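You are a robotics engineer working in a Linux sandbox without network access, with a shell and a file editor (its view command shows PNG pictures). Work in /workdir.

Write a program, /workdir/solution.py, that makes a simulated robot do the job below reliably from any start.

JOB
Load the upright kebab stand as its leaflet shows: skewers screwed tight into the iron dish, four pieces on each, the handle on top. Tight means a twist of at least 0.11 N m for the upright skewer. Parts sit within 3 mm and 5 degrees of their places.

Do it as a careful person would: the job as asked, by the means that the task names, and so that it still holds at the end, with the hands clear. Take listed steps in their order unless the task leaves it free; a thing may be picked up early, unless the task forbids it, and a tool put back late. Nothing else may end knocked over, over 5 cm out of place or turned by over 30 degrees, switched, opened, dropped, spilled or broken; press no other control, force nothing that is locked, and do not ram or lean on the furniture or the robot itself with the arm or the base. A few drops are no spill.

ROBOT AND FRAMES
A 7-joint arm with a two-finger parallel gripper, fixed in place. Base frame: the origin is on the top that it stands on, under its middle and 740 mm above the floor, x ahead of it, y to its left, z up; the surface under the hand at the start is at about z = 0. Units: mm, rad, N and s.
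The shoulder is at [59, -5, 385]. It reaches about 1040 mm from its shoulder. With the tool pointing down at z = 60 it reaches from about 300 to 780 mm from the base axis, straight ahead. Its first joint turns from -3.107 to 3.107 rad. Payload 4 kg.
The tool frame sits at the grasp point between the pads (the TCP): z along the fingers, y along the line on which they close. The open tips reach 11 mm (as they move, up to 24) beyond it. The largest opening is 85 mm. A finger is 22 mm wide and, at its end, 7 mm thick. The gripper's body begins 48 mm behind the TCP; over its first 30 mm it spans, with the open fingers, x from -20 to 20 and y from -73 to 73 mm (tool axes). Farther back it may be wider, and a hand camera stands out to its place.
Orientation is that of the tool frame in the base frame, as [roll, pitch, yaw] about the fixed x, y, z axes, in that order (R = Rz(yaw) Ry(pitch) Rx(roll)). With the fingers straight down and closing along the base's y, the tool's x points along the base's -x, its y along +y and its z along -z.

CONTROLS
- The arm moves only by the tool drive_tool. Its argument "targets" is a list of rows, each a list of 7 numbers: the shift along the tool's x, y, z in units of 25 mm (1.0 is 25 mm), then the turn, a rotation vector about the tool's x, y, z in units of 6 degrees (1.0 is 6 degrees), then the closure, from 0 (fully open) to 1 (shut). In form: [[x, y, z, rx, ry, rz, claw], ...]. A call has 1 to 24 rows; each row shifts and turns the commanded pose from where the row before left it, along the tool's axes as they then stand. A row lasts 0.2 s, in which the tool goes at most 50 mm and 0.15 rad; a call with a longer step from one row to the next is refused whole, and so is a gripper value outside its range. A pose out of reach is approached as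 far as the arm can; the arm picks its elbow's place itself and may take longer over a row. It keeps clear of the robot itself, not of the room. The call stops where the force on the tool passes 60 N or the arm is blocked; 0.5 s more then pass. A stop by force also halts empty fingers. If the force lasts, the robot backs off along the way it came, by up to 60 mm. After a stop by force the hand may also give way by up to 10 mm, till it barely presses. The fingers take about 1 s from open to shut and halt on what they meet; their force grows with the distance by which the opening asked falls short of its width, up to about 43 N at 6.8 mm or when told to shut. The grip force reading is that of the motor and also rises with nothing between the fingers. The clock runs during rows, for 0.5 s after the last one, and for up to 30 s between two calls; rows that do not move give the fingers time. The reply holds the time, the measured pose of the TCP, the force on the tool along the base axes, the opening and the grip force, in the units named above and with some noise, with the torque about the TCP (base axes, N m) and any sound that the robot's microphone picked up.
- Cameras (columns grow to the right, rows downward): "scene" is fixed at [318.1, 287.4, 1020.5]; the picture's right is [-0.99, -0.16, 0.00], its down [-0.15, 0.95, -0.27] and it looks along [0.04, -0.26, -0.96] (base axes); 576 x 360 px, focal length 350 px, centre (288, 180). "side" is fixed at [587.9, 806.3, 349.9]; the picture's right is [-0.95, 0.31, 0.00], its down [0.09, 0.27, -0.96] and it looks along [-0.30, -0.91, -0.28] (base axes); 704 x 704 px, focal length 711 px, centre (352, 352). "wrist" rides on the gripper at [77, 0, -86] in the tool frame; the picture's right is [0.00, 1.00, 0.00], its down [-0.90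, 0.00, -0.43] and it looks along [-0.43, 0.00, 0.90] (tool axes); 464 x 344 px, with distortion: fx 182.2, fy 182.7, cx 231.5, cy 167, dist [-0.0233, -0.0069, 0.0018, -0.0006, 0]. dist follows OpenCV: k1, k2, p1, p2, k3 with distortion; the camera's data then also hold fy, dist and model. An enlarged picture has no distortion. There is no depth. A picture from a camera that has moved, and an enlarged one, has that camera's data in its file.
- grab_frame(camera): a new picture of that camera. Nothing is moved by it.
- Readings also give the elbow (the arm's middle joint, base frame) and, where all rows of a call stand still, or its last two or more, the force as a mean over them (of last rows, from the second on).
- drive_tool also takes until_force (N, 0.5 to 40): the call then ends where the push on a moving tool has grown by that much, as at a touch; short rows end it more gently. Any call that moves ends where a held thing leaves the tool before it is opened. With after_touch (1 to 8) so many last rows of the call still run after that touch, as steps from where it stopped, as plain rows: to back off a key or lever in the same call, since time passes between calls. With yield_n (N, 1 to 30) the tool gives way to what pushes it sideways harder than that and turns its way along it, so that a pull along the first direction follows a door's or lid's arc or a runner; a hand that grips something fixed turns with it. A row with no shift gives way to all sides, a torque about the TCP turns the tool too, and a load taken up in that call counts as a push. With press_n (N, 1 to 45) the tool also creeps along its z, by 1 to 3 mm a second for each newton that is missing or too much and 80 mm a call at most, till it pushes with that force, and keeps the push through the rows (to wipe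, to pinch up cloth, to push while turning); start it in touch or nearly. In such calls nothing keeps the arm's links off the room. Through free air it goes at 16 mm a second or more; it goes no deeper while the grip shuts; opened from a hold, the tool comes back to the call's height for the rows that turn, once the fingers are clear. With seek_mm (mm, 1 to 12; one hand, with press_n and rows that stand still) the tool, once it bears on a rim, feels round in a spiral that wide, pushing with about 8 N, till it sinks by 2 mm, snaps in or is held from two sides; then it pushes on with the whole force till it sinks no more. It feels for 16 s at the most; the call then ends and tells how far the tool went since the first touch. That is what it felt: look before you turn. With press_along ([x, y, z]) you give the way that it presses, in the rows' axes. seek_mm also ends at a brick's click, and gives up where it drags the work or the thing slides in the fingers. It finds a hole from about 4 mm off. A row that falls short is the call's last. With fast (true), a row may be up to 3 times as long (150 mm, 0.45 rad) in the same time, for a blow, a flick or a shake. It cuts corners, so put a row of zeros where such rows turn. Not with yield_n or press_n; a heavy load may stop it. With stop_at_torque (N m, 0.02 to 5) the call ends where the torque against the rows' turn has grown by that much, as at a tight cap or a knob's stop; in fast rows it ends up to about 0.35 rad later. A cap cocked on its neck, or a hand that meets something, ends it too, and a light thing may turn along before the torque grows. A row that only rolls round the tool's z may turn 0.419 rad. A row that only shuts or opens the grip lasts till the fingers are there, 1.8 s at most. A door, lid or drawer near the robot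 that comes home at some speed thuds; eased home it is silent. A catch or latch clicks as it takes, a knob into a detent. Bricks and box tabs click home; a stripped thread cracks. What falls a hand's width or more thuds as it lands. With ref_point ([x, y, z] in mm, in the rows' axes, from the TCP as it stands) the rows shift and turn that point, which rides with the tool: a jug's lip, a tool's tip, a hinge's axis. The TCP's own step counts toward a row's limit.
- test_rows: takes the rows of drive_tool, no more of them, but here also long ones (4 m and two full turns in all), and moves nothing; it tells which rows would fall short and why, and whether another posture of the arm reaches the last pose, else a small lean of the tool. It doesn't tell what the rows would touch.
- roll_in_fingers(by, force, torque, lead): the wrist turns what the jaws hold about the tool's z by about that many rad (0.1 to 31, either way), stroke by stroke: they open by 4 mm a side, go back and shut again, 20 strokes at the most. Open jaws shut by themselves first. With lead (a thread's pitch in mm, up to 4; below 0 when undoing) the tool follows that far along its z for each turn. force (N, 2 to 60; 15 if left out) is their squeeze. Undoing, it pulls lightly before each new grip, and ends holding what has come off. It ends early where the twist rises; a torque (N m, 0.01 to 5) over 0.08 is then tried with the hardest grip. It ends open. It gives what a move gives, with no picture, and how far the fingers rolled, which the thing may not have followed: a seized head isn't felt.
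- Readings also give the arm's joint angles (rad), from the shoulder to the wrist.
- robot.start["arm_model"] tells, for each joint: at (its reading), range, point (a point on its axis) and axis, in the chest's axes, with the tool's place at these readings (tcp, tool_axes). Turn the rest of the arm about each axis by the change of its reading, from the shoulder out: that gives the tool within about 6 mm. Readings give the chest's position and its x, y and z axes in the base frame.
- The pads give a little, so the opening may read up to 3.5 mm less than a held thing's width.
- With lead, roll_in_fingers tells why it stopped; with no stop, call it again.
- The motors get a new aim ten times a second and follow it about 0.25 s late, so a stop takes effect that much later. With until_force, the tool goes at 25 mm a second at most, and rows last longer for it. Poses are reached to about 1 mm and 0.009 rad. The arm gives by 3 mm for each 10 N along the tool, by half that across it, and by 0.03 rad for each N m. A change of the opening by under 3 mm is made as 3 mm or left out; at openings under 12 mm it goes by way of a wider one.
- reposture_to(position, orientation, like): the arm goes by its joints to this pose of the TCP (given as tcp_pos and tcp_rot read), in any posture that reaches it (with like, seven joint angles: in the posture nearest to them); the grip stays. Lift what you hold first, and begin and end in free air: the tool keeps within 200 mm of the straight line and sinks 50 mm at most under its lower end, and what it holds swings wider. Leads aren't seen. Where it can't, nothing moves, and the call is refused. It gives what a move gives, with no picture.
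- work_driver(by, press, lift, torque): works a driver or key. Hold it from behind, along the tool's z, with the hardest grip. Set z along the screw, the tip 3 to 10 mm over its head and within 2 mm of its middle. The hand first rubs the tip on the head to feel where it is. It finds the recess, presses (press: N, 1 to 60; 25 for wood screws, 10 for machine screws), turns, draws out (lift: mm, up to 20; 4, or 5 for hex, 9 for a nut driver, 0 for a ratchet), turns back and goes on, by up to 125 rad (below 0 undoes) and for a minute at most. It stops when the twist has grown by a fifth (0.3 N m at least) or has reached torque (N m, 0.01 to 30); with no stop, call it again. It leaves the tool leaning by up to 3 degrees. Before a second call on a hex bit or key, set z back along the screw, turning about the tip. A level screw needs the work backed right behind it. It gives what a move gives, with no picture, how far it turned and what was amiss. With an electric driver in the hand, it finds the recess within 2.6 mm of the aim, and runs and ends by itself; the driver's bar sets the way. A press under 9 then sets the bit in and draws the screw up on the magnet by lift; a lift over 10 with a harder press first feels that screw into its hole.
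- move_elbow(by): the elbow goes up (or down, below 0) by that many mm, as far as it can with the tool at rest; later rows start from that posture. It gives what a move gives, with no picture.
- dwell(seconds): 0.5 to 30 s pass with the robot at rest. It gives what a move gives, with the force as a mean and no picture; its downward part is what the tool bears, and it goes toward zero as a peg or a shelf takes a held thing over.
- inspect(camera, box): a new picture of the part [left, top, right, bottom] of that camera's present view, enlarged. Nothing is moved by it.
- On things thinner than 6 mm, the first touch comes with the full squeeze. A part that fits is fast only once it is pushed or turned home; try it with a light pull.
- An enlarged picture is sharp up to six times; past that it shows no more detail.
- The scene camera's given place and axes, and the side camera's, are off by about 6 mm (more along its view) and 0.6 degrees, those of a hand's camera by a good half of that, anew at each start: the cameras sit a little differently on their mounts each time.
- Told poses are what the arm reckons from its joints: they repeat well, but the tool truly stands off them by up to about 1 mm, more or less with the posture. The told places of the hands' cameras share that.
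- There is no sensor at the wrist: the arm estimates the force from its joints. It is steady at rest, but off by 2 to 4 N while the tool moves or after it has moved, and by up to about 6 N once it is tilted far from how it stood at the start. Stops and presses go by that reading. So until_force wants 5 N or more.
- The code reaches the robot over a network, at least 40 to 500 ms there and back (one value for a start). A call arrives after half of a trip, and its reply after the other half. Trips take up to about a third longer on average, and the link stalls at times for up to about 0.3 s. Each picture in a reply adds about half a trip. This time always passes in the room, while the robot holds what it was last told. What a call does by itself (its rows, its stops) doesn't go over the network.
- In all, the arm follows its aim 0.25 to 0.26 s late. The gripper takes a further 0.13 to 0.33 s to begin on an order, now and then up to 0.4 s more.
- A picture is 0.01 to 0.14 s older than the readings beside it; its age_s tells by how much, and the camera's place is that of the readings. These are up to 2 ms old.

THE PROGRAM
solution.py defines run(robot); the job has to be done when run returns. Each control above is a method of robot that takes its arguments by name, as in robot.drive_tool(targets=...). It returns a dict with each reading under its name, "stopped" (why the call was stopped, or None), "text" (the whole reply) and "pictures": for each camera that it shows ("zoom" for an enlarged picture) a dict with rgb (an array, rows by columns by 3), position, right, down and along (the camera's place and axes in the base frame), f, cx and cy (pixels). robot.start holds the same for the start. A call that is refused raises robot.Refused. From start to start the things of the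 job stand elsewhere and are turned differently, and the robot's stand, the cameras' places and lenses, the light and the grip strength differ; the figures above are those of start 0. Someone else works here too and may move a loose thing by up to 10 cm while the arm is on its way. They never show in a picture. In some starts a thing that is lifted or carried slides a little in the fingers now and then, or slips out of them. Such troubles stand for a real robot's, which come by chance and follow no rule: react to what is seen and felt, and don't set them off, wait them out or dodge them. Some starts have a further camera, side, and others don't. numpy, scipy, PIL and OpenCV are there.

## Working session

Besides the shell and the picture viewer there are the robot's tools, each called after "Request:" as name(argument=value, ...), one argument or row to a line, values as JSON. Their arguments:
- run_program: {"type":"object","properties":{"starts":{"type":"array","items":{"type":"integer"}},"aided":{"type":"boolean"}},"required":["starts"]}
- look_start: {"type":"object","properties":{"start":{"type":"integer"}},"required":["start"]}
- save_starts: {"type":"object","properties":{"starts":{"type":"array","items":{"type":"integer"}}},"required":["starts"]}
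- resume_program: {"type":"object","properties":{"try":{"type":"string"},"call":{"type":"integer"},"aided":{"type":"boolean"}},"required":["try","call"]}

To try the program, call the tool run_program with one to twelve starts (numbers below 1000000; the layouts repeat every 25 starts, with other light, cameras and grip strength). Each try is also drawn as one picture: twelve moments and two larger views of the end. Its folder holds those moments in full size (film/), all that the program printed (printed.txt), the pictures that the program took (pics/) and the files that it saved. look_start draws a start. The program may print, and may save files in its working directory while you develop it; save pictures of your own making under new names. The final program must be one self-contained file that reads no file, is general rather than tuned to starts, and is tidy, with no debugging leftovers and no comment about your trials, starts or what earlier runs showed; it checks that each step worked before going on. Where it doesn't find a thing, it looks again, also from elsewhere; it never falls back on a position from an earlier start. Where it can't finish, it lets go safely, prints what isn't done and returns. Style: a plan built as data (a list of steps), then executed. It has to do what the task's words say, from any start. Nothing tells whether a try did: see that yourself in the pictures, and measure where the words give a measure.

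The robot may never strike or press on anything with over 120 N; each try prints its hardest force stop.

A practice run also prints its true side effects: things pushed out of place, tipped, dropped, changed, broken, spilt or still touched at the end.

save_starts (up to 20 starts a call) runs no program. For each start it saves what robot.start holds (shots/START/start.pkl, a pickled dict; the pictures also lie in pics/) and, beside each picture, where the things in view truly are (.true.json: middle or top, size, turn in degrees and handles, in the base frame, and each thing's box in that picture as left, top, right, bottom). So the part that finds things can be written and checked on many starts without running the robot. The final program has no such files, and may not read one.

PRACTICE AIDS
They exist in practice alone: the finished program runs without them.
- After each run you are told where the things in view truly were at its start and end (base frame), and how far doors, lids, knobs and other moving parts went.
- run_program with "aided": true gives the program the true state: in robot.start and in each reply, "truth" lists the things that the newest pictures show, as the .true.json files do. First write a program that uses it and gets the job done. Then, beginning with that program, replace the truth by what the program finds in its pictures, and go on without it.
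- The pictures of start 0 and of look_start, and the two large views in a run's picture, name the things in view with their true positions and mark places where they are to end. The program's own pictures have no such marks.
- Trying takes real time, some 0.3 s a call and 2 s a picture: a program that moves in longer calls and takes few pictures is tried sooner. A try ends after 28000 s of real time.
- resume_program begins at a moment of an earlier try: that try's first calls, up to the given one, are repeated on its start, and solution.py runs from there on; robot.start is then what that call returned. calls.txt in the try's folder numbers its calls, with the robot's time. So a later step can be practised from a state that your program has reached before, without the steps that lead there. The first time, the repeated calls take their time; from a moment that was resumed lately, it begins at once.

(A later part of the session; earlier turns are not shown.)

View /workdir/v/a.png

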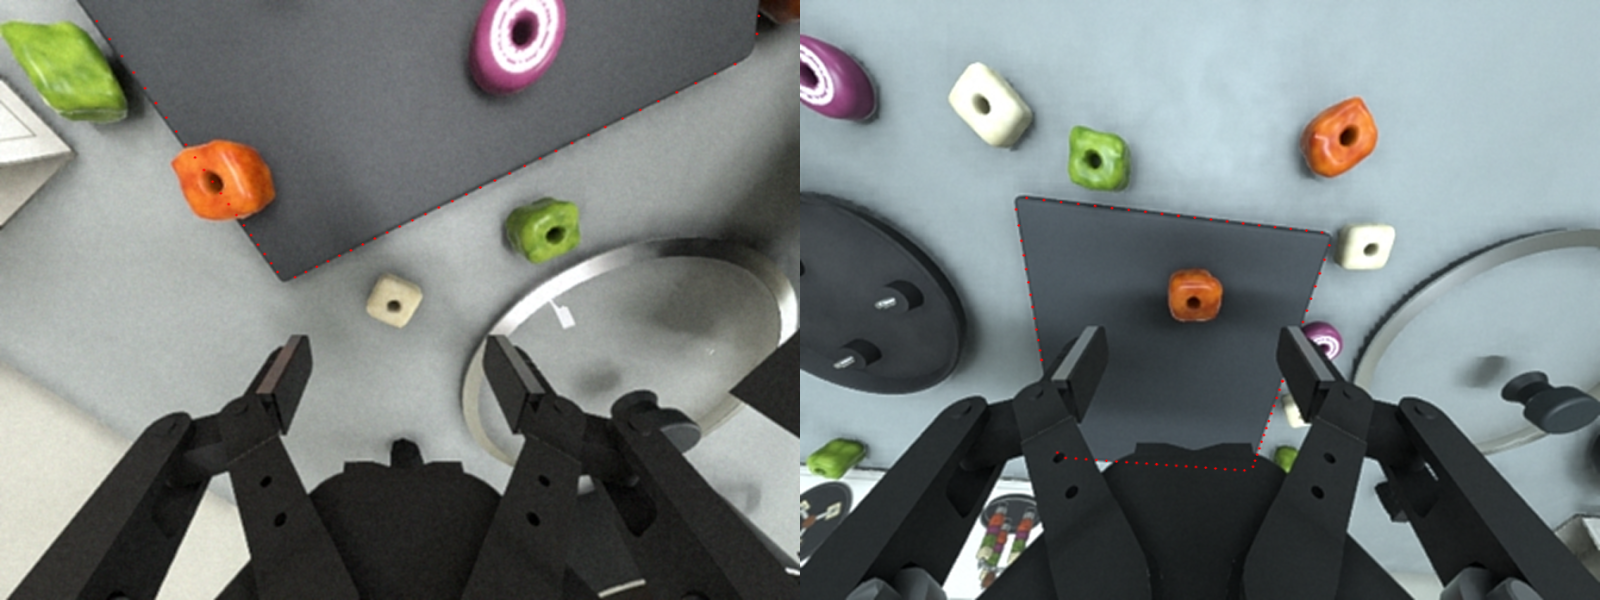

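```bash
cd /workdir && ls && cat src/s0_head.py src/s1_geom.py src/s2_arm.py
```

```text
build.py
dims.py
ex
lib.py
m1.py
m2.py
mont.py
mounts.pkl
pics
runs
shots
solution.py
src
start0
t1.py
t10.py
t11.py
t12.py
t2.py
t3.py
t4.py
t5.py
t6.py
t7.py
t8.py
t9.py
truths.txt
v
"""Loads the upright kebab stand as its leaflet shows.

The scene camera gives a rough map of the counter. The hand camera measures
each part just before it is gripped and again before it is fitted.
"""

import functools
import itertools

import cv2
import numpy as np
from scipy import ndimage
from scipy.spatial.transform import Rotation


# --------------------------------------------------------------------------
# Geometry
# --------------------------------------------------------------------------

UP = np.array([0.0, 0.0, 1.0])
DEG = np.pi / 180


def unit(v):
    v = np.asarray(v, float)
    return v / np.maximum(np.linalg.norm(v, axis=-1, keepdims=True), 1e-12)


def norm(v):
    return float(np.linalg.norm(v))


def rot(vector):
    return cv2.Rodrigues(np.asarray(vector, float))[0]


def rotvec(matrix):
    return Rotation.from_matrix(matrix).as_rotvec()


def spin(angle):
    return rot(UP * angle)


def heading(angle):
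    return np.array([np.cos(angle), np.sin(angle), 0.0])


def bearing(v):
    return float(np.arctan2(v[1], v[0]))


def wrap(angle, period=2 * np.pi):
    return (angle + period / 2) % period - period / 2


def angle_between(a, b):
    return float(np.arccos(np.clip(unit(a) @ unit(b), -1, 1)))


def swing(a, b):
    """The least rotation that takes direction a to direction b."""
    return rot(unit(np.cross(a, b)) * angle_between(a, b))


def at_height(point, z):
    return np.array([point[0], point[1], z], float)


class Pose:
    """A rigid placement: position p and axes R (columns)."""

    def __init__(self, p=(0, 0, 0), R=None):
        self.p = np.array(p, float)
        self.R = np.eye(3) if R is None else np.array(R, float)

    def __matmul__(self, other):
        return Pose(self.p + self.R @ other.p, self.R @ other.R)

    def __call__(self, points):
        return np.asarray(points, float) @ self.R.T + self.p

    def local(self, points):
        return (np.asarray(points, float) - self.p) @ self.R

    def inverse(self):
        return Pose(-self.R.T @ self.p, self.R.T)

    def shifted(self, by):
        return Pose(self.p + by, self.R)

    def raised(self, by):
        return self.shifted(UP * by)

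    def turned(self, R, about):
        return Pose(about + R @ (self.p - about), R @ self.R)

    def nudged(self, change):
        """Shifted by change[:3] and turned about itself by change[3:]."""
        return Pose(self.p + change[:3], rot(change[3:6]) @ self.R)

    @property
    def axis(self):
        return self.R[:, 2]

    @property
    def yaw(self):
        return bearing(self.R[:, 0])

    @property
    def tilt(self):
        return angle_between(self.axis, UP)


def hand_axes(azimuth, lean=0.0):
    """Tool axes with the fingers down and closing level.

    The camera is on the side of the azimuth; a positive lean moves the wrist
    to that side, so that the camera comes lower.
    """
    x = heading(azimuth)
    return np.column_stack([x, np.cross(-UP, x), -UP]) @ rot([0, -lean, 0])


def hand_at(point, axes, depth=0.0):
    """The tool pose that has the point so deep along its fingers."""
    return Pose(point - axes[:, 2] * depth, axes)


class Solid:
    """An obstacle: a box, a cylinder or a ring, grown by a margin."""

    def __init__(self, shape, pose, half, grow=0.0):
        self.shape, self.pose, self.grow = shape, pose, grow
        self.half = np.array(half, float)

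    def distance(self, points):
        q = self.pose.local(points)
        if self.shape == "box":
            over = np.abs(q) - self.half
        else:
            radial = np.hypot(q[..., 0], q[..., 1]) - self.half[0]
            if self.shape == "ring":
                radial = np.abs(radial) - self.half[1]
            over = np.stack([radial, np.abs(q[..., 2]) - self.half[-1]], -1)
        outside = np.sqrt((np.maximum(over, 0) ** 2).sum(-1))
        return outside + np.minimum(over.max(-1), 0) - self.grow


def post(pose, radius, low, high, grow=0.0):
    """A cylinder along the pose's z axis."""
    return Solid("cylinder", pose @ Pose([0, 0, (low + high) / 2]), [radius, (high - low) / 2], grow)


def block(pose, low, high, grow=0.0):
    low, high = np.array(low, float), np.array(high, float)
    return Solid("box", pose @ Pose((low + high) / 2), (high - low) / 2, grow)


def balls_in_box(low, high, largest=9.0):
    """Balls (x, y, z, radius) that line a box from within."""
    low, high = np.minimum(low, high), np.maximum(low, high)
    radius = min(largest, (high - low).min() / 2)
    counts = np.ceil((high - low - 2 * radius) / (1.6 * radius) - 1e-6).astype(int) + 1
    index = np.indices(counts).reshape(3, -1).T
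    index = index[((index == 0) | (index == counts - 1)).any(1)]
    centres = low + radius + index / np.maximum(counts - 1, 1) * (high - low - 2 * radius)
    return np.column_stack([centres, np.full(len(centres), radius)])


def balls_along(start, end, radius):
    count = int(norm(np.subtract(end, start)) / max(radius, 6)) + 2
    return np.column_stack([np.linspace(start, end, count), np.full(count, radius)])


def clearance(poses, balls, solids, enough=40.0):
    """For each pose, the least gap between the balls it carries and the solids."""
    R = np.array([pose.R for pose in poses])
    p = np.array([pose.p for pose in poses])
    centres = balls[:, :3] @ R.transpose(0, 2, 1) + p[:, None]
    middle = centres.mean(1)
    reach = (np.linalg.norm(balls[:, :3] - balls[:, :3].mean(0), axis=1) + balls[:, 3]).max()
    gaps = np.full(len(poses), enough)
    for solid in solids:
        near = solid.distance(middle) < reach + enough
        if near.any():
            gaps[near] = np.minimum(gaps[near], (solid.distance(centres[near]) - balls[:, 3]).min(1))
    return gaps


# --------------------------------------------------------------------------
# The arm: reach, the hand's outline, and moves
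# --------------------------------------------------------------------------

SHOULDER = np.array([60.0, 0.0, 385.0])
UPPER_ARM, FOREARM, HAND_LENGTH = 420.8, 314.3, 309.5
WRIST_REACH = (255.0, 722.0)
FULL_OPENING = 85.0
PAD_LENGTH, PAD_HALF_WIDTH, PAD_THICKNESS = 37.5, 11.0, 7.0
PALM = 48.0
ROBOT_SOLIDS = [
    block(Pose(), [-85, -122, 0], [132, 225, 104]),
    post(Pose([60, 0, 0]), 62, 0, 460),
    post(Pose([-50, 175, 0]), 50, 0, 1200),
]


class Trouble(Exception):
    """An attempt at a step did not work out."""


def tip_depth(opening):
    """How far the finger tips reach beyond the TCP at this opening."""
    return float(np.sqrt(57.5 ** 2 - (opening / 2 - 5.7) ** 2) - 33.0)


@functools.lru_cache(maxsize=None)
def hand_balls(opening):
    """The hand at this opening, as balls in the tool frame."""
    y, tip = opening / 2, tip_depth(opening)
    knuckle = 60 + opening * 0.16
    parts = [
        balls_in_box([-20, -42, -104], [20, 42, -62], 20),
        balls_in_box([-20, -24, -70], [20, 24, -PALM]),
        balls_in_box([-54, -20, -122], [-30, 20, -83]),
        balls_in_box([31, -47, -164], [77, 47, -141], 12),
        balls_along([0, 0, -135], [0, 0, -260], 40),
        balls_along([40, 0, -122], [70, 0, -106], 9),
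        [[80, 0, -100, 21], [0, 0, -HAND_LENGTH, 62]],
    ]
    for side in (-1, 1):
        parts += [
            balls_in_box([-PAD_HALF_WIDTH, side * y, tip - PAD_LENGTH],
                         [PAD_HALF_WIDTH, side * (y + PAD_THICKNESS), tip]),
            balls_in_box([-7.5, side * (y + 3), tip - 42], [7.5, side * (y + 13), tip - 6]),
            balls_in_box([-16, side * y, tip - 58], [16, side * (y + 31), tip - 40]),
        ]
        for x in (-8, 8):
            parts.append(balls_along([x, side * (y + 23), tip - 52], [x, side * (knuckle - 8), -82], 9))
            parts.append(balls_along([1.5 * x, side * (y + 7), tip - 48], [1.5 * x, side * 13, -75], 8))
    return np.vstack(parts)


def finger_solids(pose, opening):
    """What the fingers hide from the hand camera."""
    y, tip = opening / 2 + 0.3, tip_depth(opening)
    sides = pose, pose @ Pose(R=spin(np.pi))
    return [block(side, low, high) for side in sides for low, high in (
        ([-12.5, y, tip - 40], [12.5, y + 9, tip + 1.5]),
        ([-9, y, tip - 44], [9, y + 16, tip - 5]),
        ([-18, y + 3, tip - 75], [18, y + 34, tip - 36]))]


def wrist_of(pose):
    return pose.p - pose.axis * HAND_LENGTH


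def arm_plane(wrist):
    """Joints 1, 2 and 4 with the elbow on top, the forearm's direction and the elbow's axis."""
    to_wrist = wrist - SHOULDER
    turn, span = bearing(to_wrist), norm(to_wrist)
    elbow = np.arccos(np.clip((span ** 2 - UPPER_ARM ** 2 - FOREARM ** 2) / (2 * UPPER_ARM * FOREARM), -1, 1))
    shoulder = np.arccos(to_wrist[2] / span) - np.arctan2(FOREARM * np.sin(elbow), UPPER_ARM + FOREARM * np.cos(elbow))
    forearm = heading(turn) * np.sin(shoulder + elbow) + UP * np.cos(shoulder + elbow)
    return (turn, shoulder, elbow), forearm, heading(turn + np.pi / 2)


def untwisted_axes(wrist, direction):
    """The tool's axes when it points this way and is not rolled against the forearm."""
    _, forearm, across = arm_plane(wrist)
    x = np.cross(forearm, across)
    return swing(forearm, direction) @ np.column_stack([x, np.cross(forearm, x), forearm])


def twist_of(pose):
    relative = untwisted_axes(wrist_of(pose), pose.axis).T @ pose.R
    return -bearing(relative[:, 0])


def posture(pose):
    """Joint angles that roughly reach the pose with the elbow on top."""
    (turn, shoulder, elbow), forearm, across = arm_plane(wrist_of(pose))
    hinge = np.cross(forearm, pose.axis)
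    side = 1.0 if hinge @ across >= 0 else -1.0
    bend = side * angle_between(forearm, pose.axis)
    roll = np.arctan2(side * hinge @ np.cross(across, forearm), side * hinge @ across)
    roll *= min(1.0, abs(bend) / 0.35)
    return np.array([turn, shoulder, 0.0, elbow, roll, bend, twist_of(pose) - roll])


def reachable(pose, slack=0.0):
    to_wrist = wrist_of(pose) - SHOULDER
    if not WRIST_REACH[0] - slack <= norm(to_wrist) <= WRIST_REACH[1] + slack or norm(to_wrist[:2]) < 170:
        return False
    q = np.abs(posture(pose))
    return bool(q[0] < 2.9 and q[1] < 2.0 and q[5] < 1.9 and q[6] < 2.85 + slack / 40)


def between(start, end):
    """Poses from start to end that keep the wrist in reach and joint 7 within its range."""
    wrists = wrist_of(start), wrist_of(end)
    twists = twist_of(start), twist_of(end)
    turn = abs(twists[1] - twists[0]) + angle_between(start.axis, end.axis)
    count = int(max(norm(wrists[1] - wrists[0]) / 20, turn / 0.1)) + 1
    nearest = min(260.0, *(norm((w - SHOULDER)[:2]) for w in wrists))
    poses = []
    for s in np.arange(1, count) / count:
        wrist = wrists[0] + s * (wrists[1] - wrists[0]) - SHOULDER
        least = np.sqrt(max(nearest ** 2, WRIST_REACH[0] ** 2 - wrist[2] ** 2))
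        wrist[:2] = unit(wrist[:2]) * max(norm(wrist[:2]), least)
        direction = unit(start.axis + s * (end.axis - start.axis))
        axes = untwisted_axes(wrist + SHOULDER, direction) @ spin(-twists[0] - s * (twists[1] - twists[0]))
        poses.append(Pose(wrist + SHOULDER + direction * HAND_LENGTH, axes))
    return poses + [end]


def blend(start, end, share):
    return Pose(start.p + share * (end.p - start.p), start.R @ rot(rotvec(start.R.T @ end.R) * share))


def straight(start, end, step=15.0):
    count = int(max(norm(end.p - start.p) / step, norm(rotvec(start.R.T @ end.R)) / 0.1)) + 1
    return [blend(start, end, (k + 1) / count) for k in range(count)]


class Arm:
    """Moves the hand through the known obstacles and keeps the latest readings."""

    def __init__(self, robot, solids):
        self.robot, self.solids = robot, solids
        self.load = None
        self.read(robot.start)
        self.closure = float(np.clip(1 - self.opening / FULL_OPENING, 0, 1))

    def read(self, reply):
        self.reply = reply
        self.pose = Pose(reply["tcp_pos"], Rotation.from_euler("xyz", reply["tcp_rot"]).as_matrix())
        self.joints = np.array(reply["joint angles"])
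        self.opening = reply["width"]
        self.force = np.array(reply.get("mean force", reply["contact_force"]))
        self.torque = np.array(reply["wrist_torque"])
        return reply["stopped"]

    def balls(self, opening=None, load=None):
        """The hand, with what it carries."""
        balls = hand_balls(round(min(FULL_OPENING, self.opening if opening is None else opening)))
        load = self.load if load is None else load
        return balls if load is None else np.vstack([balls, load])

    def rows(self, path, step):
        """Rows of drive_tool that follow the path from where the tool is, starting and ending gently."""
        path = [self.pose] + path
        effort = np.cumsum([0.0] + [max(norm(b.p - a.p) / step, norm(rotvec(a.R.T @ b.R)) / 0.125, 1e-6)
                                    for a, b in zip(path, path[1:])])
        shares = np.ones(int(effort[-1]) + 1)
        if len(shares) > 2 and step > 10:
            shares = np.concatenate([[0.4], shares, [0.4]])
        rows, last = [], self.pose
        for place in np.interp(np.cumsum(shares) / shares.sum() * effort[-1], effort, np.arange(len(path))):
            k = min(int(place), len(path) - 2)
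            pose = blend(path[k], path[k + 1], place - k)
            change = last.inverse() @ pose
            rows.append([*(change.p / 25).tolist(), *(rotvec(change.R) / (6 * DEG)).tolist(), self.closure])
            last = pose
        return rows

    def can_follow(self, path):
        """Asks the robot whether its joints allow the path."""
        rows = self.rows(path, 40.0)
        group = len(rows) // 24 + 1
        merged = []
        for first in range(0, len(rows), group):
            change = Pose()
            for row in rows[first:first + group]:
                change = change @ Pose(np.array(row[:3]) * 25, rot(np.array(row[3:6]) * 6 * DEG))
            merged.append([*(change.p / 25).tolist(), *(rotvec(change.R) / (6 * DEG)).tolist(), self.closure])
        reply = self.robot.test_rows(targets=merged)
        return "would fall short" not in reply

    def follow(self, path, step=35.0, **guard):
        """Drives along the path; returns why it stopped early, if it did."""
        rows = self.rows(path, step)
        if not guard:
            rows.append([0, 0, 0, 0, 0, 0, self.closure])
        for first in range(0, len(rows), 24):
            stopped = self.read(self.robot.drive_tool(targets=rows[first:first + 24], **guard))
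            if stopped:
                return stopped
        return None

    def line(self, goal, step=25.0, **guard):
        return self.follow(straight(self.pose, goal), step, **guard)

    def settle(self, goal, within=0.25):
        """Takes out what is left of the tool's error."""
        for _ in range(4):
            if norm(goal.p - self.pose.p) < within and norm(rotvec(self.pose.R.T @ goal.R)) < 0.012 * within + 0.002:
                break
            self.follow([goal, goal])

    def rest(self, seconds=0.5):
        self.read(self.robot.dwell(seconds=seconds))

    def grip(self, opening):
        self.closure = float(np.clip(1 - opening / FULL_OPENING, 0, 1))
        self.read(self.robot.drive_tool(targets=[[0, 0, 0, 0, 0, 0, self.closure]] * 3))

    def route(self, goal, margin):
        """A clear path to the goal: the direct one, or else the lowest one that goes over things."""
        balls, solids = self.balls(), self.solids()
        ends = clearance([self.pose, goal], balls, solids)
        for height in (0, 60, 100, 140, 180, 220, 260, 300, 340, 380, 420):
            over = [self.lifted(pose, height) for pose in (self.pose, goal)]
            rise = straight(self.pose, over[0]) if over[0] is not self.pose else []
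            fall = straight(over[1], goal) if over[1] is not goal else []
            across = between(*over)
            if not all(reachable(pose, 5) for pose in across + fall):
                continue
            gaps = [clearance(part, balls, solids).min() if part else margin for part in (rise, across, fall)]
            if (gaps[0] >= min(ends[0], 3) - 3 and gaps[2] >= min(ends[1], 3) - 1
                    and gaps[1] >= min(margin, max(ends.min(), 0.4 * margin) - 0.5)):
                return rise + across + fall
        raise Trouble("no clear way for the hand")

    @staticmethod
    def lifted(pose, height):
        """The pose raised to this height, drawn inward where the arm would not reach."""
        if pose.p[2] >= height:
            return pose
        pose = pose.raised(height - pose.p[2])
        to_wrist = wrist_of(pose) - SHOULDER
        allowed = np.sqrt(max((WRIST_REACH[1] - 2) ** 2 - to_wrist[2] ** 2, 0))
        return pose.shifted(-heading(bearing(to_wrist)) * max(0, norm(to_wrist[:2]) - allowed))

    def straighten(self):
        """Brings the elbow back on top, with the hand in free air."""
        balls, solids = self.balls(), self.solids()
        for height in (0, 200, 260, 320, 380):
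            pose = self.lifted(self.pose, height)
            if clearance([pose.raised(-30)], balls, solids)[0] > 30:
                break
        if pose is not self.pose:
            self.line(pose)
        try:
            self.read(self.robot.reposture_to(position=self.reply["tcp_pos"], orientation=self.reply["tcp_rot"],
                                              like=posture(self.pose).tolist()))
        except self.robot.Refused:
            pass

    def travel(self, goal, margin=20.0, then=()):
        """Goes to the goal through free air, in a posture from which the poses after it can be reached."""
        crooked = abs(self.joints[2]) > 0.9 or abs(self.joints[4]) > 2.0
        for fresh in (crooked, True):
            if fresh:
                self.straighten()
            path = self.route(goal, margin)
            if self.can_follow(path + list(then)):
                break
        else:
            self.jump(goal, margin)
            path = self.route(goal, margin)
            if not self.can_follow(path + list(then)):
                raise Trouble("the arm cannot get there")
        stopped = self.follow(path)
        if stopped or norm(self.pose.p - goal.p) > 5:
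            raise Trouble(f"the hand did not arrive ({stopped})")

    def jump(self, goal, margin):
        """Goes high over the goal and takes up the posture that suits it."""
        high = self.lifted(goal, 330)
        self.follow(self.route(high, margin))
        try:
            self.read(self.robot.reposture_to(position=high.p.tolist(), like=posture(high).tolist(),
                                              orientation=Rotation.from_matrix(high.R).as_euler("xyz").tolist()))
        except self.robot.Refused as refusal:
            raise Trouble(f"the arm cannot get there ({refusal})") from refusal
```

```bash
cd /workdir && cat src/s3_view.py src/s4_fit.py
```

```text
# --------------------------------------------------------------------------
# Pictures
# --------------------------------------------------------------------------


def sample(image, pixels):
    """The image at these pixel places (..., 2); NaN outside it."""
    flat = np.asarray(pixels, np.float32).reshape(-1, 2)
    padded = np.resize(flat, (len(flat) // 1024 + 1, 1024, 2))
    values = cv2.remap(image, padded, None, cv2.INTER_LINEAR, borderValue=(np.nan,) * 4)
    return values.reshape(-1, *image.shape[2:])[:len(flat)].reshape(pixels.shape[:-1] + image.shape[2:])


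def blur(image, sigma):
    return cv2.GaussianBlur(image, (0, 0), sigma)


def slopes(image):
    """The change per pixel along the columns and the rows."""
    return np.stack([cv2.Sobel(image, cv2.CV_32F, 1, 0, scale=0.125),
                     cv2.Sobel(image, cv2.CV_32F, 0, 1, scale=0.125)], -1)


def softened(vectors, half):
    """The vectors with their lengths eased toward one; a length of `half` gives 0.7."""
    return np.nan_to_num(vectors / np.sqrt((vectors ** 2).sum(-1, keepdims=True) + half ** 2))


def doubled(vectors):
    """The vectors with their angles doubled, so that opposite ones agree."""
    x, y = vectors[..., 0], vectors[..., 1]
    return np.stack([x * x - y * y, 2 * x * y], -1)


def tones(rgb):
    """Brightness, red against green, and yellow against blue, all as logarithms."""
    r, g, b = np.moveaxis(np.log(rgb + np.float32(12)), -1, 0)
    return np.stack([0.3 * r + 0.55 * g + 0.15 * b, r - g, (r + g) / 2 - b], -1)


class View:
    """A picture without distortion, and where it was taken from."""

    def __init__(self, picture, mount=Pose()):
        self.rgb = picture["rgb"]
        self.smooth = blur(self.rgb.astype(np.float32), 0.7)
        self.tones = tones(self.smooth)
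        self.blinds = []
        self.told = Pose(picture["position"], Rotation.from_matrix(
            np.column_stack([picture["right"], picture["down"], picture["along"]])).as_matrix())
        self.focal = picture["f"]
        self.centre = np.array([picture["cx"], picture["cy"]]) - 0.5
        self.seat(mount)

    def seat(self, mount):
        self.mount, self.pose = mount, self.told @ mount

    def project(self, points):
        q = self.pose.local(points)
        return q[..., :2] / np.maximum(q[..., 2:], 1.0) * self.focal + self.centre

    def at(self, points):
        return sample(self.tones, self.project(points))

    def rays(self, pixels):
        flat = (np.asarray(pixels, float) - self.centre) / self.focal
        return unit(np.concatenate([flat, np.ones_like(flat[..., :1])], -1) @ self.pose.R.T)

    def onto(self, pixels, z):
        rays = self.rays(pixels)
        return self.pose.p + rays * (z - self.pose.p[2]) / rays[..., 2:]

    def scale(self, point):
        """Pixels per millimetre at this point."""
        return self.focal / self.pose.local(point)[2]


class Chart:
    """A view redrawn from straight above, true to scale at one height."""

    def __init__(self, view, centre, reach, cell):
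        self.view, self.cell = view, cell
        steps = np.arange(-int(reach / cell), int(reach / cell) + 1) * cell
        self.points = np.stack([*np.meshgrid(steps, steps), np.zeros((len(steps),) * 2)], -1) + centre
        source = blur(view.tones, max(0.3, 0.4 * cell * view.focal / norm(view.pose.p - centre)))
        self.tones = sample(source, view.project(self.points))

    def edges(self, weights, half):
        """Where this mix of the tones rises, and which way."""
        return softened(slopes(blur(self.tones @ np.float32(weights), 0.9)) / self.cell, half)

    def distances(self, point):
        return np.linalg.norm(self.points[..., :2] - point[:2], axis=-1)

    def match(self, field, outline, turns, least, signed=True):
        """Scores and poses at which the outline (points and normals) lies on the field's edges, the best first."""
        points, normals = outline
        half = int(np.linalg.norm(points, axis=1).max() / self.cell) + 2
        field = np.pad(field if signed else doubled(field), ((half, half), (half, half), (0, 0))).astype(np.float32)
        found = []
        for turn in turns:
            R = spin(turn)[:2, :2]
            cells = np.round(points @ R.T / self.cell).astype(int) + half
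            pattern = np.zeros((2 * half + 1, 2 * half + 1, 2), np.float32)
            np.add.at(pattern, (cells[:, 1], cells[:, 0]), normals @ R.T if signed else doubled(normals @ R.T))
            scores = cv2.matchTemplate(field, pattern, cv2.TM_CCORR) / len(points)
            found += [(score, Pose(at_height(point, 0), spin(turn))) for score, point in self.peaks(scores, least, 5)]
        return sorted(found, key=lambda match: -match[0])

    def peaks(self, scores, least, size):
        top = (scores == cv2.dilate(scores, np.ones((size, size)))) & (scores > least)
        return sorted(zip(scores[top].tolist(), self.points[top]), key=lambda peak: -peak[0])


def flat(points, z):
    return np.column_stack([points, np.full(len(points), z)])


def circle(radius, count=48, centre=(0, 0)):
    """Points round a circle, and their outward normals."""
    angles = np.arange(count) * 2 * np.pi / count
    normals = np.column_stack([np.cos(angles), np.sin(angles)])
    return normals * radius + centre, normals


def polygon(corners, spacing, closed=True):
    """Points along the sides between counter-clockwise corners, and their outward normals."""
    corners = np.array(corners, float)
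    points, normals = [], []
    for a, b in zip(corners if closed else corners[:-1], np.roll(corners, -1, 0)):
        count = max(1, round(norm(b - a) / spacing))
        points.append(a + (np.arange(count)[:, None] + 0.5) / count * (b - a))
        normals.append(np.tile(unit([b[1] - a[1], a[0] - b[0]]), (count, 1)))
    return np.vstack(points), np.vstack(normals)


def rectangle(size, spacing):
    return polygon(np.array([[-1, -1], [1, -1], [1, 1], [-1, 1]]) * size[:2] / 2, spacing)


class Cameras:
    """Takes the pictures. `mount` is how the hand camera truly sits against its told place."""

    def __init__(self, robot, arm):
        self.robot, self.arm = robot, arm
        self.lens = robot.start["pictures"]["wrist"]
        self.on_hand = arm.pose.inverse() @ View(self.lens).told
        self.mount = Pose()

    def scene(self):
        return View(self.robot.grab_frame(camera="scene")["pictures"]["scene"])

    def wide(self):
        height, width = self.lens["rgb"].shape[:2]
        return self.enlarged([0, 0, width, height])

    def close(self, points, margin):
        """A picture from the hand that shows these points with a margin in millimetres."""
        q = (self.arm.pose @ self.on_hand @ self.mount).local(np.atleast_2d(points))
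        pixels = q[:, :2] / q[:, 2:] * self.lens["f"] + [self.lens["cx"], self.lens["cy"]]
        spread = margin * self.lens["f"] * np.linalg.norm(q, axis=1, keepdims=True) / q[:, 2:] ** 2
        low, high = (pixels - spread).min(0), (pixels + spread).max(0)
        full = np.array(self.lens["rgb"].shape[1::-1])
        size = full * np.clip(((high - low) / full).max(), 1 / 6, 1)
        corner = np.clip((low + high - size) / 2, 0, full - size)
        return self.enlarged(np.round([*corner, *(corner + size)]).astype(int).tolist())

    def enlarged(self, box):
        view = View(self.robot.inspect(camera="wrist", box=box)["pictures"]["zoom"], self.mount)
        view.blinds = finger_solids(self.arm.pose, self.arm.opening)
        return view


# --------------------------------------------------------------------------
# Fitting models of the metal parts to the edges in pictures
# --------------------------------------------------------------------------


class Turned:
    """A round body: its profile, the circles that show as edges, and the heights between which its flanks show."""

    def __init__(self, profile, rims=(), flanks=(), bore=0.0, at=(0, 0, 0)):
        self.radii, self.heights = np.array(profile, float).T
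        self.rims, self.flanks, self.bore, self.at = rims, flanks, bore, np.array(at, float)

    def moved(self, to):
        return Turned(np.column_stack([self.radii, self.heights]), self.rims, self.flanks, self.bore, self.at + to)

    def radius(self, z):
        return np.interp(z, self.heights, self.radii, left=0, right=0)

    def holds(self, points):
        q = points - self.at
        radial = np.hypot(q[..., 0], q[..., 1])
        return ((radial < self.radius(q[..., 2]) - 0.2) & (radial > self.bore + 0.2 * bool(self.bore))
                & (q[..., 2] < self.heights[-1] - 0.2))

    def edges(self, eye, spacing):
        """Points on the edges seen from the eye, and the edges' directions there."""
        for radius, z in self.rims:
            points, normals = circle(radius, int(np.clip(2 * np.pi * radius / spacing, 14, 100)))
            yield flat(points, z) + self.at, flat(normals @ [[0, 1], [-1, 0]], 0)
        to_eye = eye - self.at
        for low, high in self.flanks:
            z = np.linspace(low, high, int(np.clip((high - low) / spacing, 3, 30)) + 2)[1:-1]
            slope = (self.radius(z[-1]) - self.radius(z[0])) / (z[-1] - z[0])
            cosine = (self.radius(z[0]) + slope * (to_eye[2] - z[0])) / max(norm(to_eye[:2]), 1e-6)
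            for side in (-1, 1) if abs(cosine) < 0.9 else ():
                out = heading(bearing(to_eye) + side * np.arccos(cosine))
                yield self.at + np.outer(self.radius(z), out) + np.outer(z, UP), np.tile(UP + slope * out, (len(z), 1))


class Ridge:
    """A straight edge."""

    def __init__(self, start, end):
        self.start, self.end = np.array(start, float), np.array(end, float)

    def holds(self, points):
        return np.zeros(points.shape[:-1], bool)

    def edges(self, eye, spacing):
        points = np.linspace(self.start, self.end, int(np.clip(norm(self.end - self.start) / spacing, 3, 16)))
        yield points, np.tile(unit(self.end - self.start), (len(points), 1))


def outline(model, pose, view, spacing=4.0):
    """The model's edge points that the view shows, in the model's frame, and the edges' normals in the picture."""
    eye = pose.local(view.pose.p)
    step = spacing / max(view.scale(pose.p), 0.1)
    points, tangents = (np.vstack(part) for part in zip(*(edge for body in model for edge in body.edges(eye, step))))
    pixels = view.project(pose(points))
    shown = ((pixels > 3) & (pixels < np.array(view.rgb.shape[1::-1]) - 4)).all(1)
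    points, tangents, pixels = points[shown], tangents[shown], pixels[shown]
    sight = points[:, None] + unit(eye - points)[:, None] * np.geomspace(0.6, min(norm(eye), 260), 80)[:, None]
    hidden = np.zeros(len(points), bool)
    for body in model:
        hidden |= body.holds(sight).any(1)
    for solid in view.blinds:
        hidden |= (solid.distance(pose(sight[:, 25:])) < 0).any(1)
    along = unit(view.project(pose(points + 0.1 * tangents)) - pixels)
    return points[~hidden], along[~hidden] @ [[0, 1], [-1, 0]]


def edge_offsets(view, pixels, normals, reach):
    """For each point, how far along its normal the likeliest edge lies, and from 0 to 1 how clear that edge is."""
    steps = np.arange(-reach - 2, reach + 2.01, 0.5)
    across = pixels[:, None] + normals[:, None] * steps[:, None]
    along = (normals @ [[0, 1], [-1, 0]])[:, None]
    profile = np.nan_to_num(np.mean([sample(view.smooth, across + k * along) for k in (-1.5, 0, 1.5)], 0))
    rise = np.linalg.norm(profile[:, 2:] - profile[:, :-2], axis=-1)
    rise /= np.sqrt(np.median(profile.mean(-1), 1, keepdims=True) + 30)
    middle, before, after = rise[:, 1:-1], rise[:, :-2], rise[:, 2:]
    clear = middle ** 2 / (middle ** 2 + 0.5 ** 2)
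    merit = clear * middle ** 0.3 * (middle >= before) * (middle > after) * np.exp(-(steps[2:-2] / reach) ** 2)
    best = np.arange(len(pixels)), merit.argmax(1)
    bend = np.minimum(before[best] - 2 * middle[best] + after[best], -1e-6)
    shift = np.clip(0.25 * (before[best] - after[best]) / bend, -0.25, 0.25)
    return steps[2:-2][best[1]] + shift, clear[best] * (merit[best] > 0)


def spread(shift, rise, tilt, turn):
    """How far a pose may be off, in millimetres and degrees, along and about the base's axes."""
    return np.array([shift, shift, rise, tilt * DEG, tilt * DEG, turn * DEG])


def fit(model, start, views, leeway, reach=8.0, mount_leeway=None):
    """The pose near the start that lays the model on the views' edges, and the share of its outline that they bear out.

    With mount_leeway the views' common mount is fitted too.
    """
    leeway = leeway if mount_leeway is None else np.concatenate([leeway, mount_leeway])
    change, mount = np.zeros(len(leeway)), views[0].mount

    def place(numbers):
        if mount_leeway is not None:
            for view in views:
                view.seat(mount.nudged(numbers[6:]))
        return start.nudged(numbers)

    def positions(numbers):
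        pose = place(numbers)
        return np.concatenate([(view.project(pose(points)) * normals).sum(1)
                               for view, (points, normals) in zip(views, outlines)])

    for width in [*np.geomspace(reach, 2.5, 5), 2.0, 2.0]:
        pose = place(change)
        outlines = [outline(model, pose, view) for view in views]
        if sum(len(points) for points, _ in outlines) < 20:
            return start, 0.0
        offsets, clear = np.hstack([edge_offsets(view, view.project(pose(points)), normals, width)
                                    for view, (points, normals) in zip(views, outlines) if len(points)])
        now = positions(change)
        slope = np.column_stack([(positions(change + 1e-3 * step) - now) / 1e-3 for step in np.diag(leeway)])
        misses = offsets
        for _ in range(4):
            weights = 0.3 * clear / (1 + (misses / (0.25 * width)) ** 2)
            step = np.linalg.solve(slope.T * weights @ slope + np.eye(len(leeway)),
                                   slope.T * weights @ offsets - change / leeway)
            misses = offsets - slope @ step
        change = change + step * leeway
    return place(change), float(np.mean(clear * (np.abs(misses) < 1.0)))


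def search(model, starts, view, reach, step):
    """The best of the starts, each shifted over a level grid, by how well the model lies on the view's edges."""
    grain = max(1.0, 0.6 * step * view.scale(starts[0].p))
    gradients = [slopes(blur(channel, grain)) * grain for channel in np.moveaxis(view.smooth, -1, 0)]
    field = sum(doubled(g) for g in gradients) / (sum((g ** 2).sum(-1, keepdims=True) for g in gradients) + 60)
    steps = np.arange(-int(reach / step), int(reach / step) + 1) * step
    shifts = flat(np.stack(np.meshgrid(steps, steps), -1).reshape(-1, 2), 0)
    best = (-1.0, starts[0])
    for start in starts:
        points, normals = outline(model, start, view, 7.0)
        if len(points) >= 10:
            seen = np.nan_to_num(sample(field, view.project(start(points) + shifts[:, None])))
            scores = (seen * doubled(normals)).sum(-1).mean(1)
            best = max(best, (scores.max(), start.shifted(shifts[scores.argmax()])), key=lambda found: found[0])
    return best[1]
```

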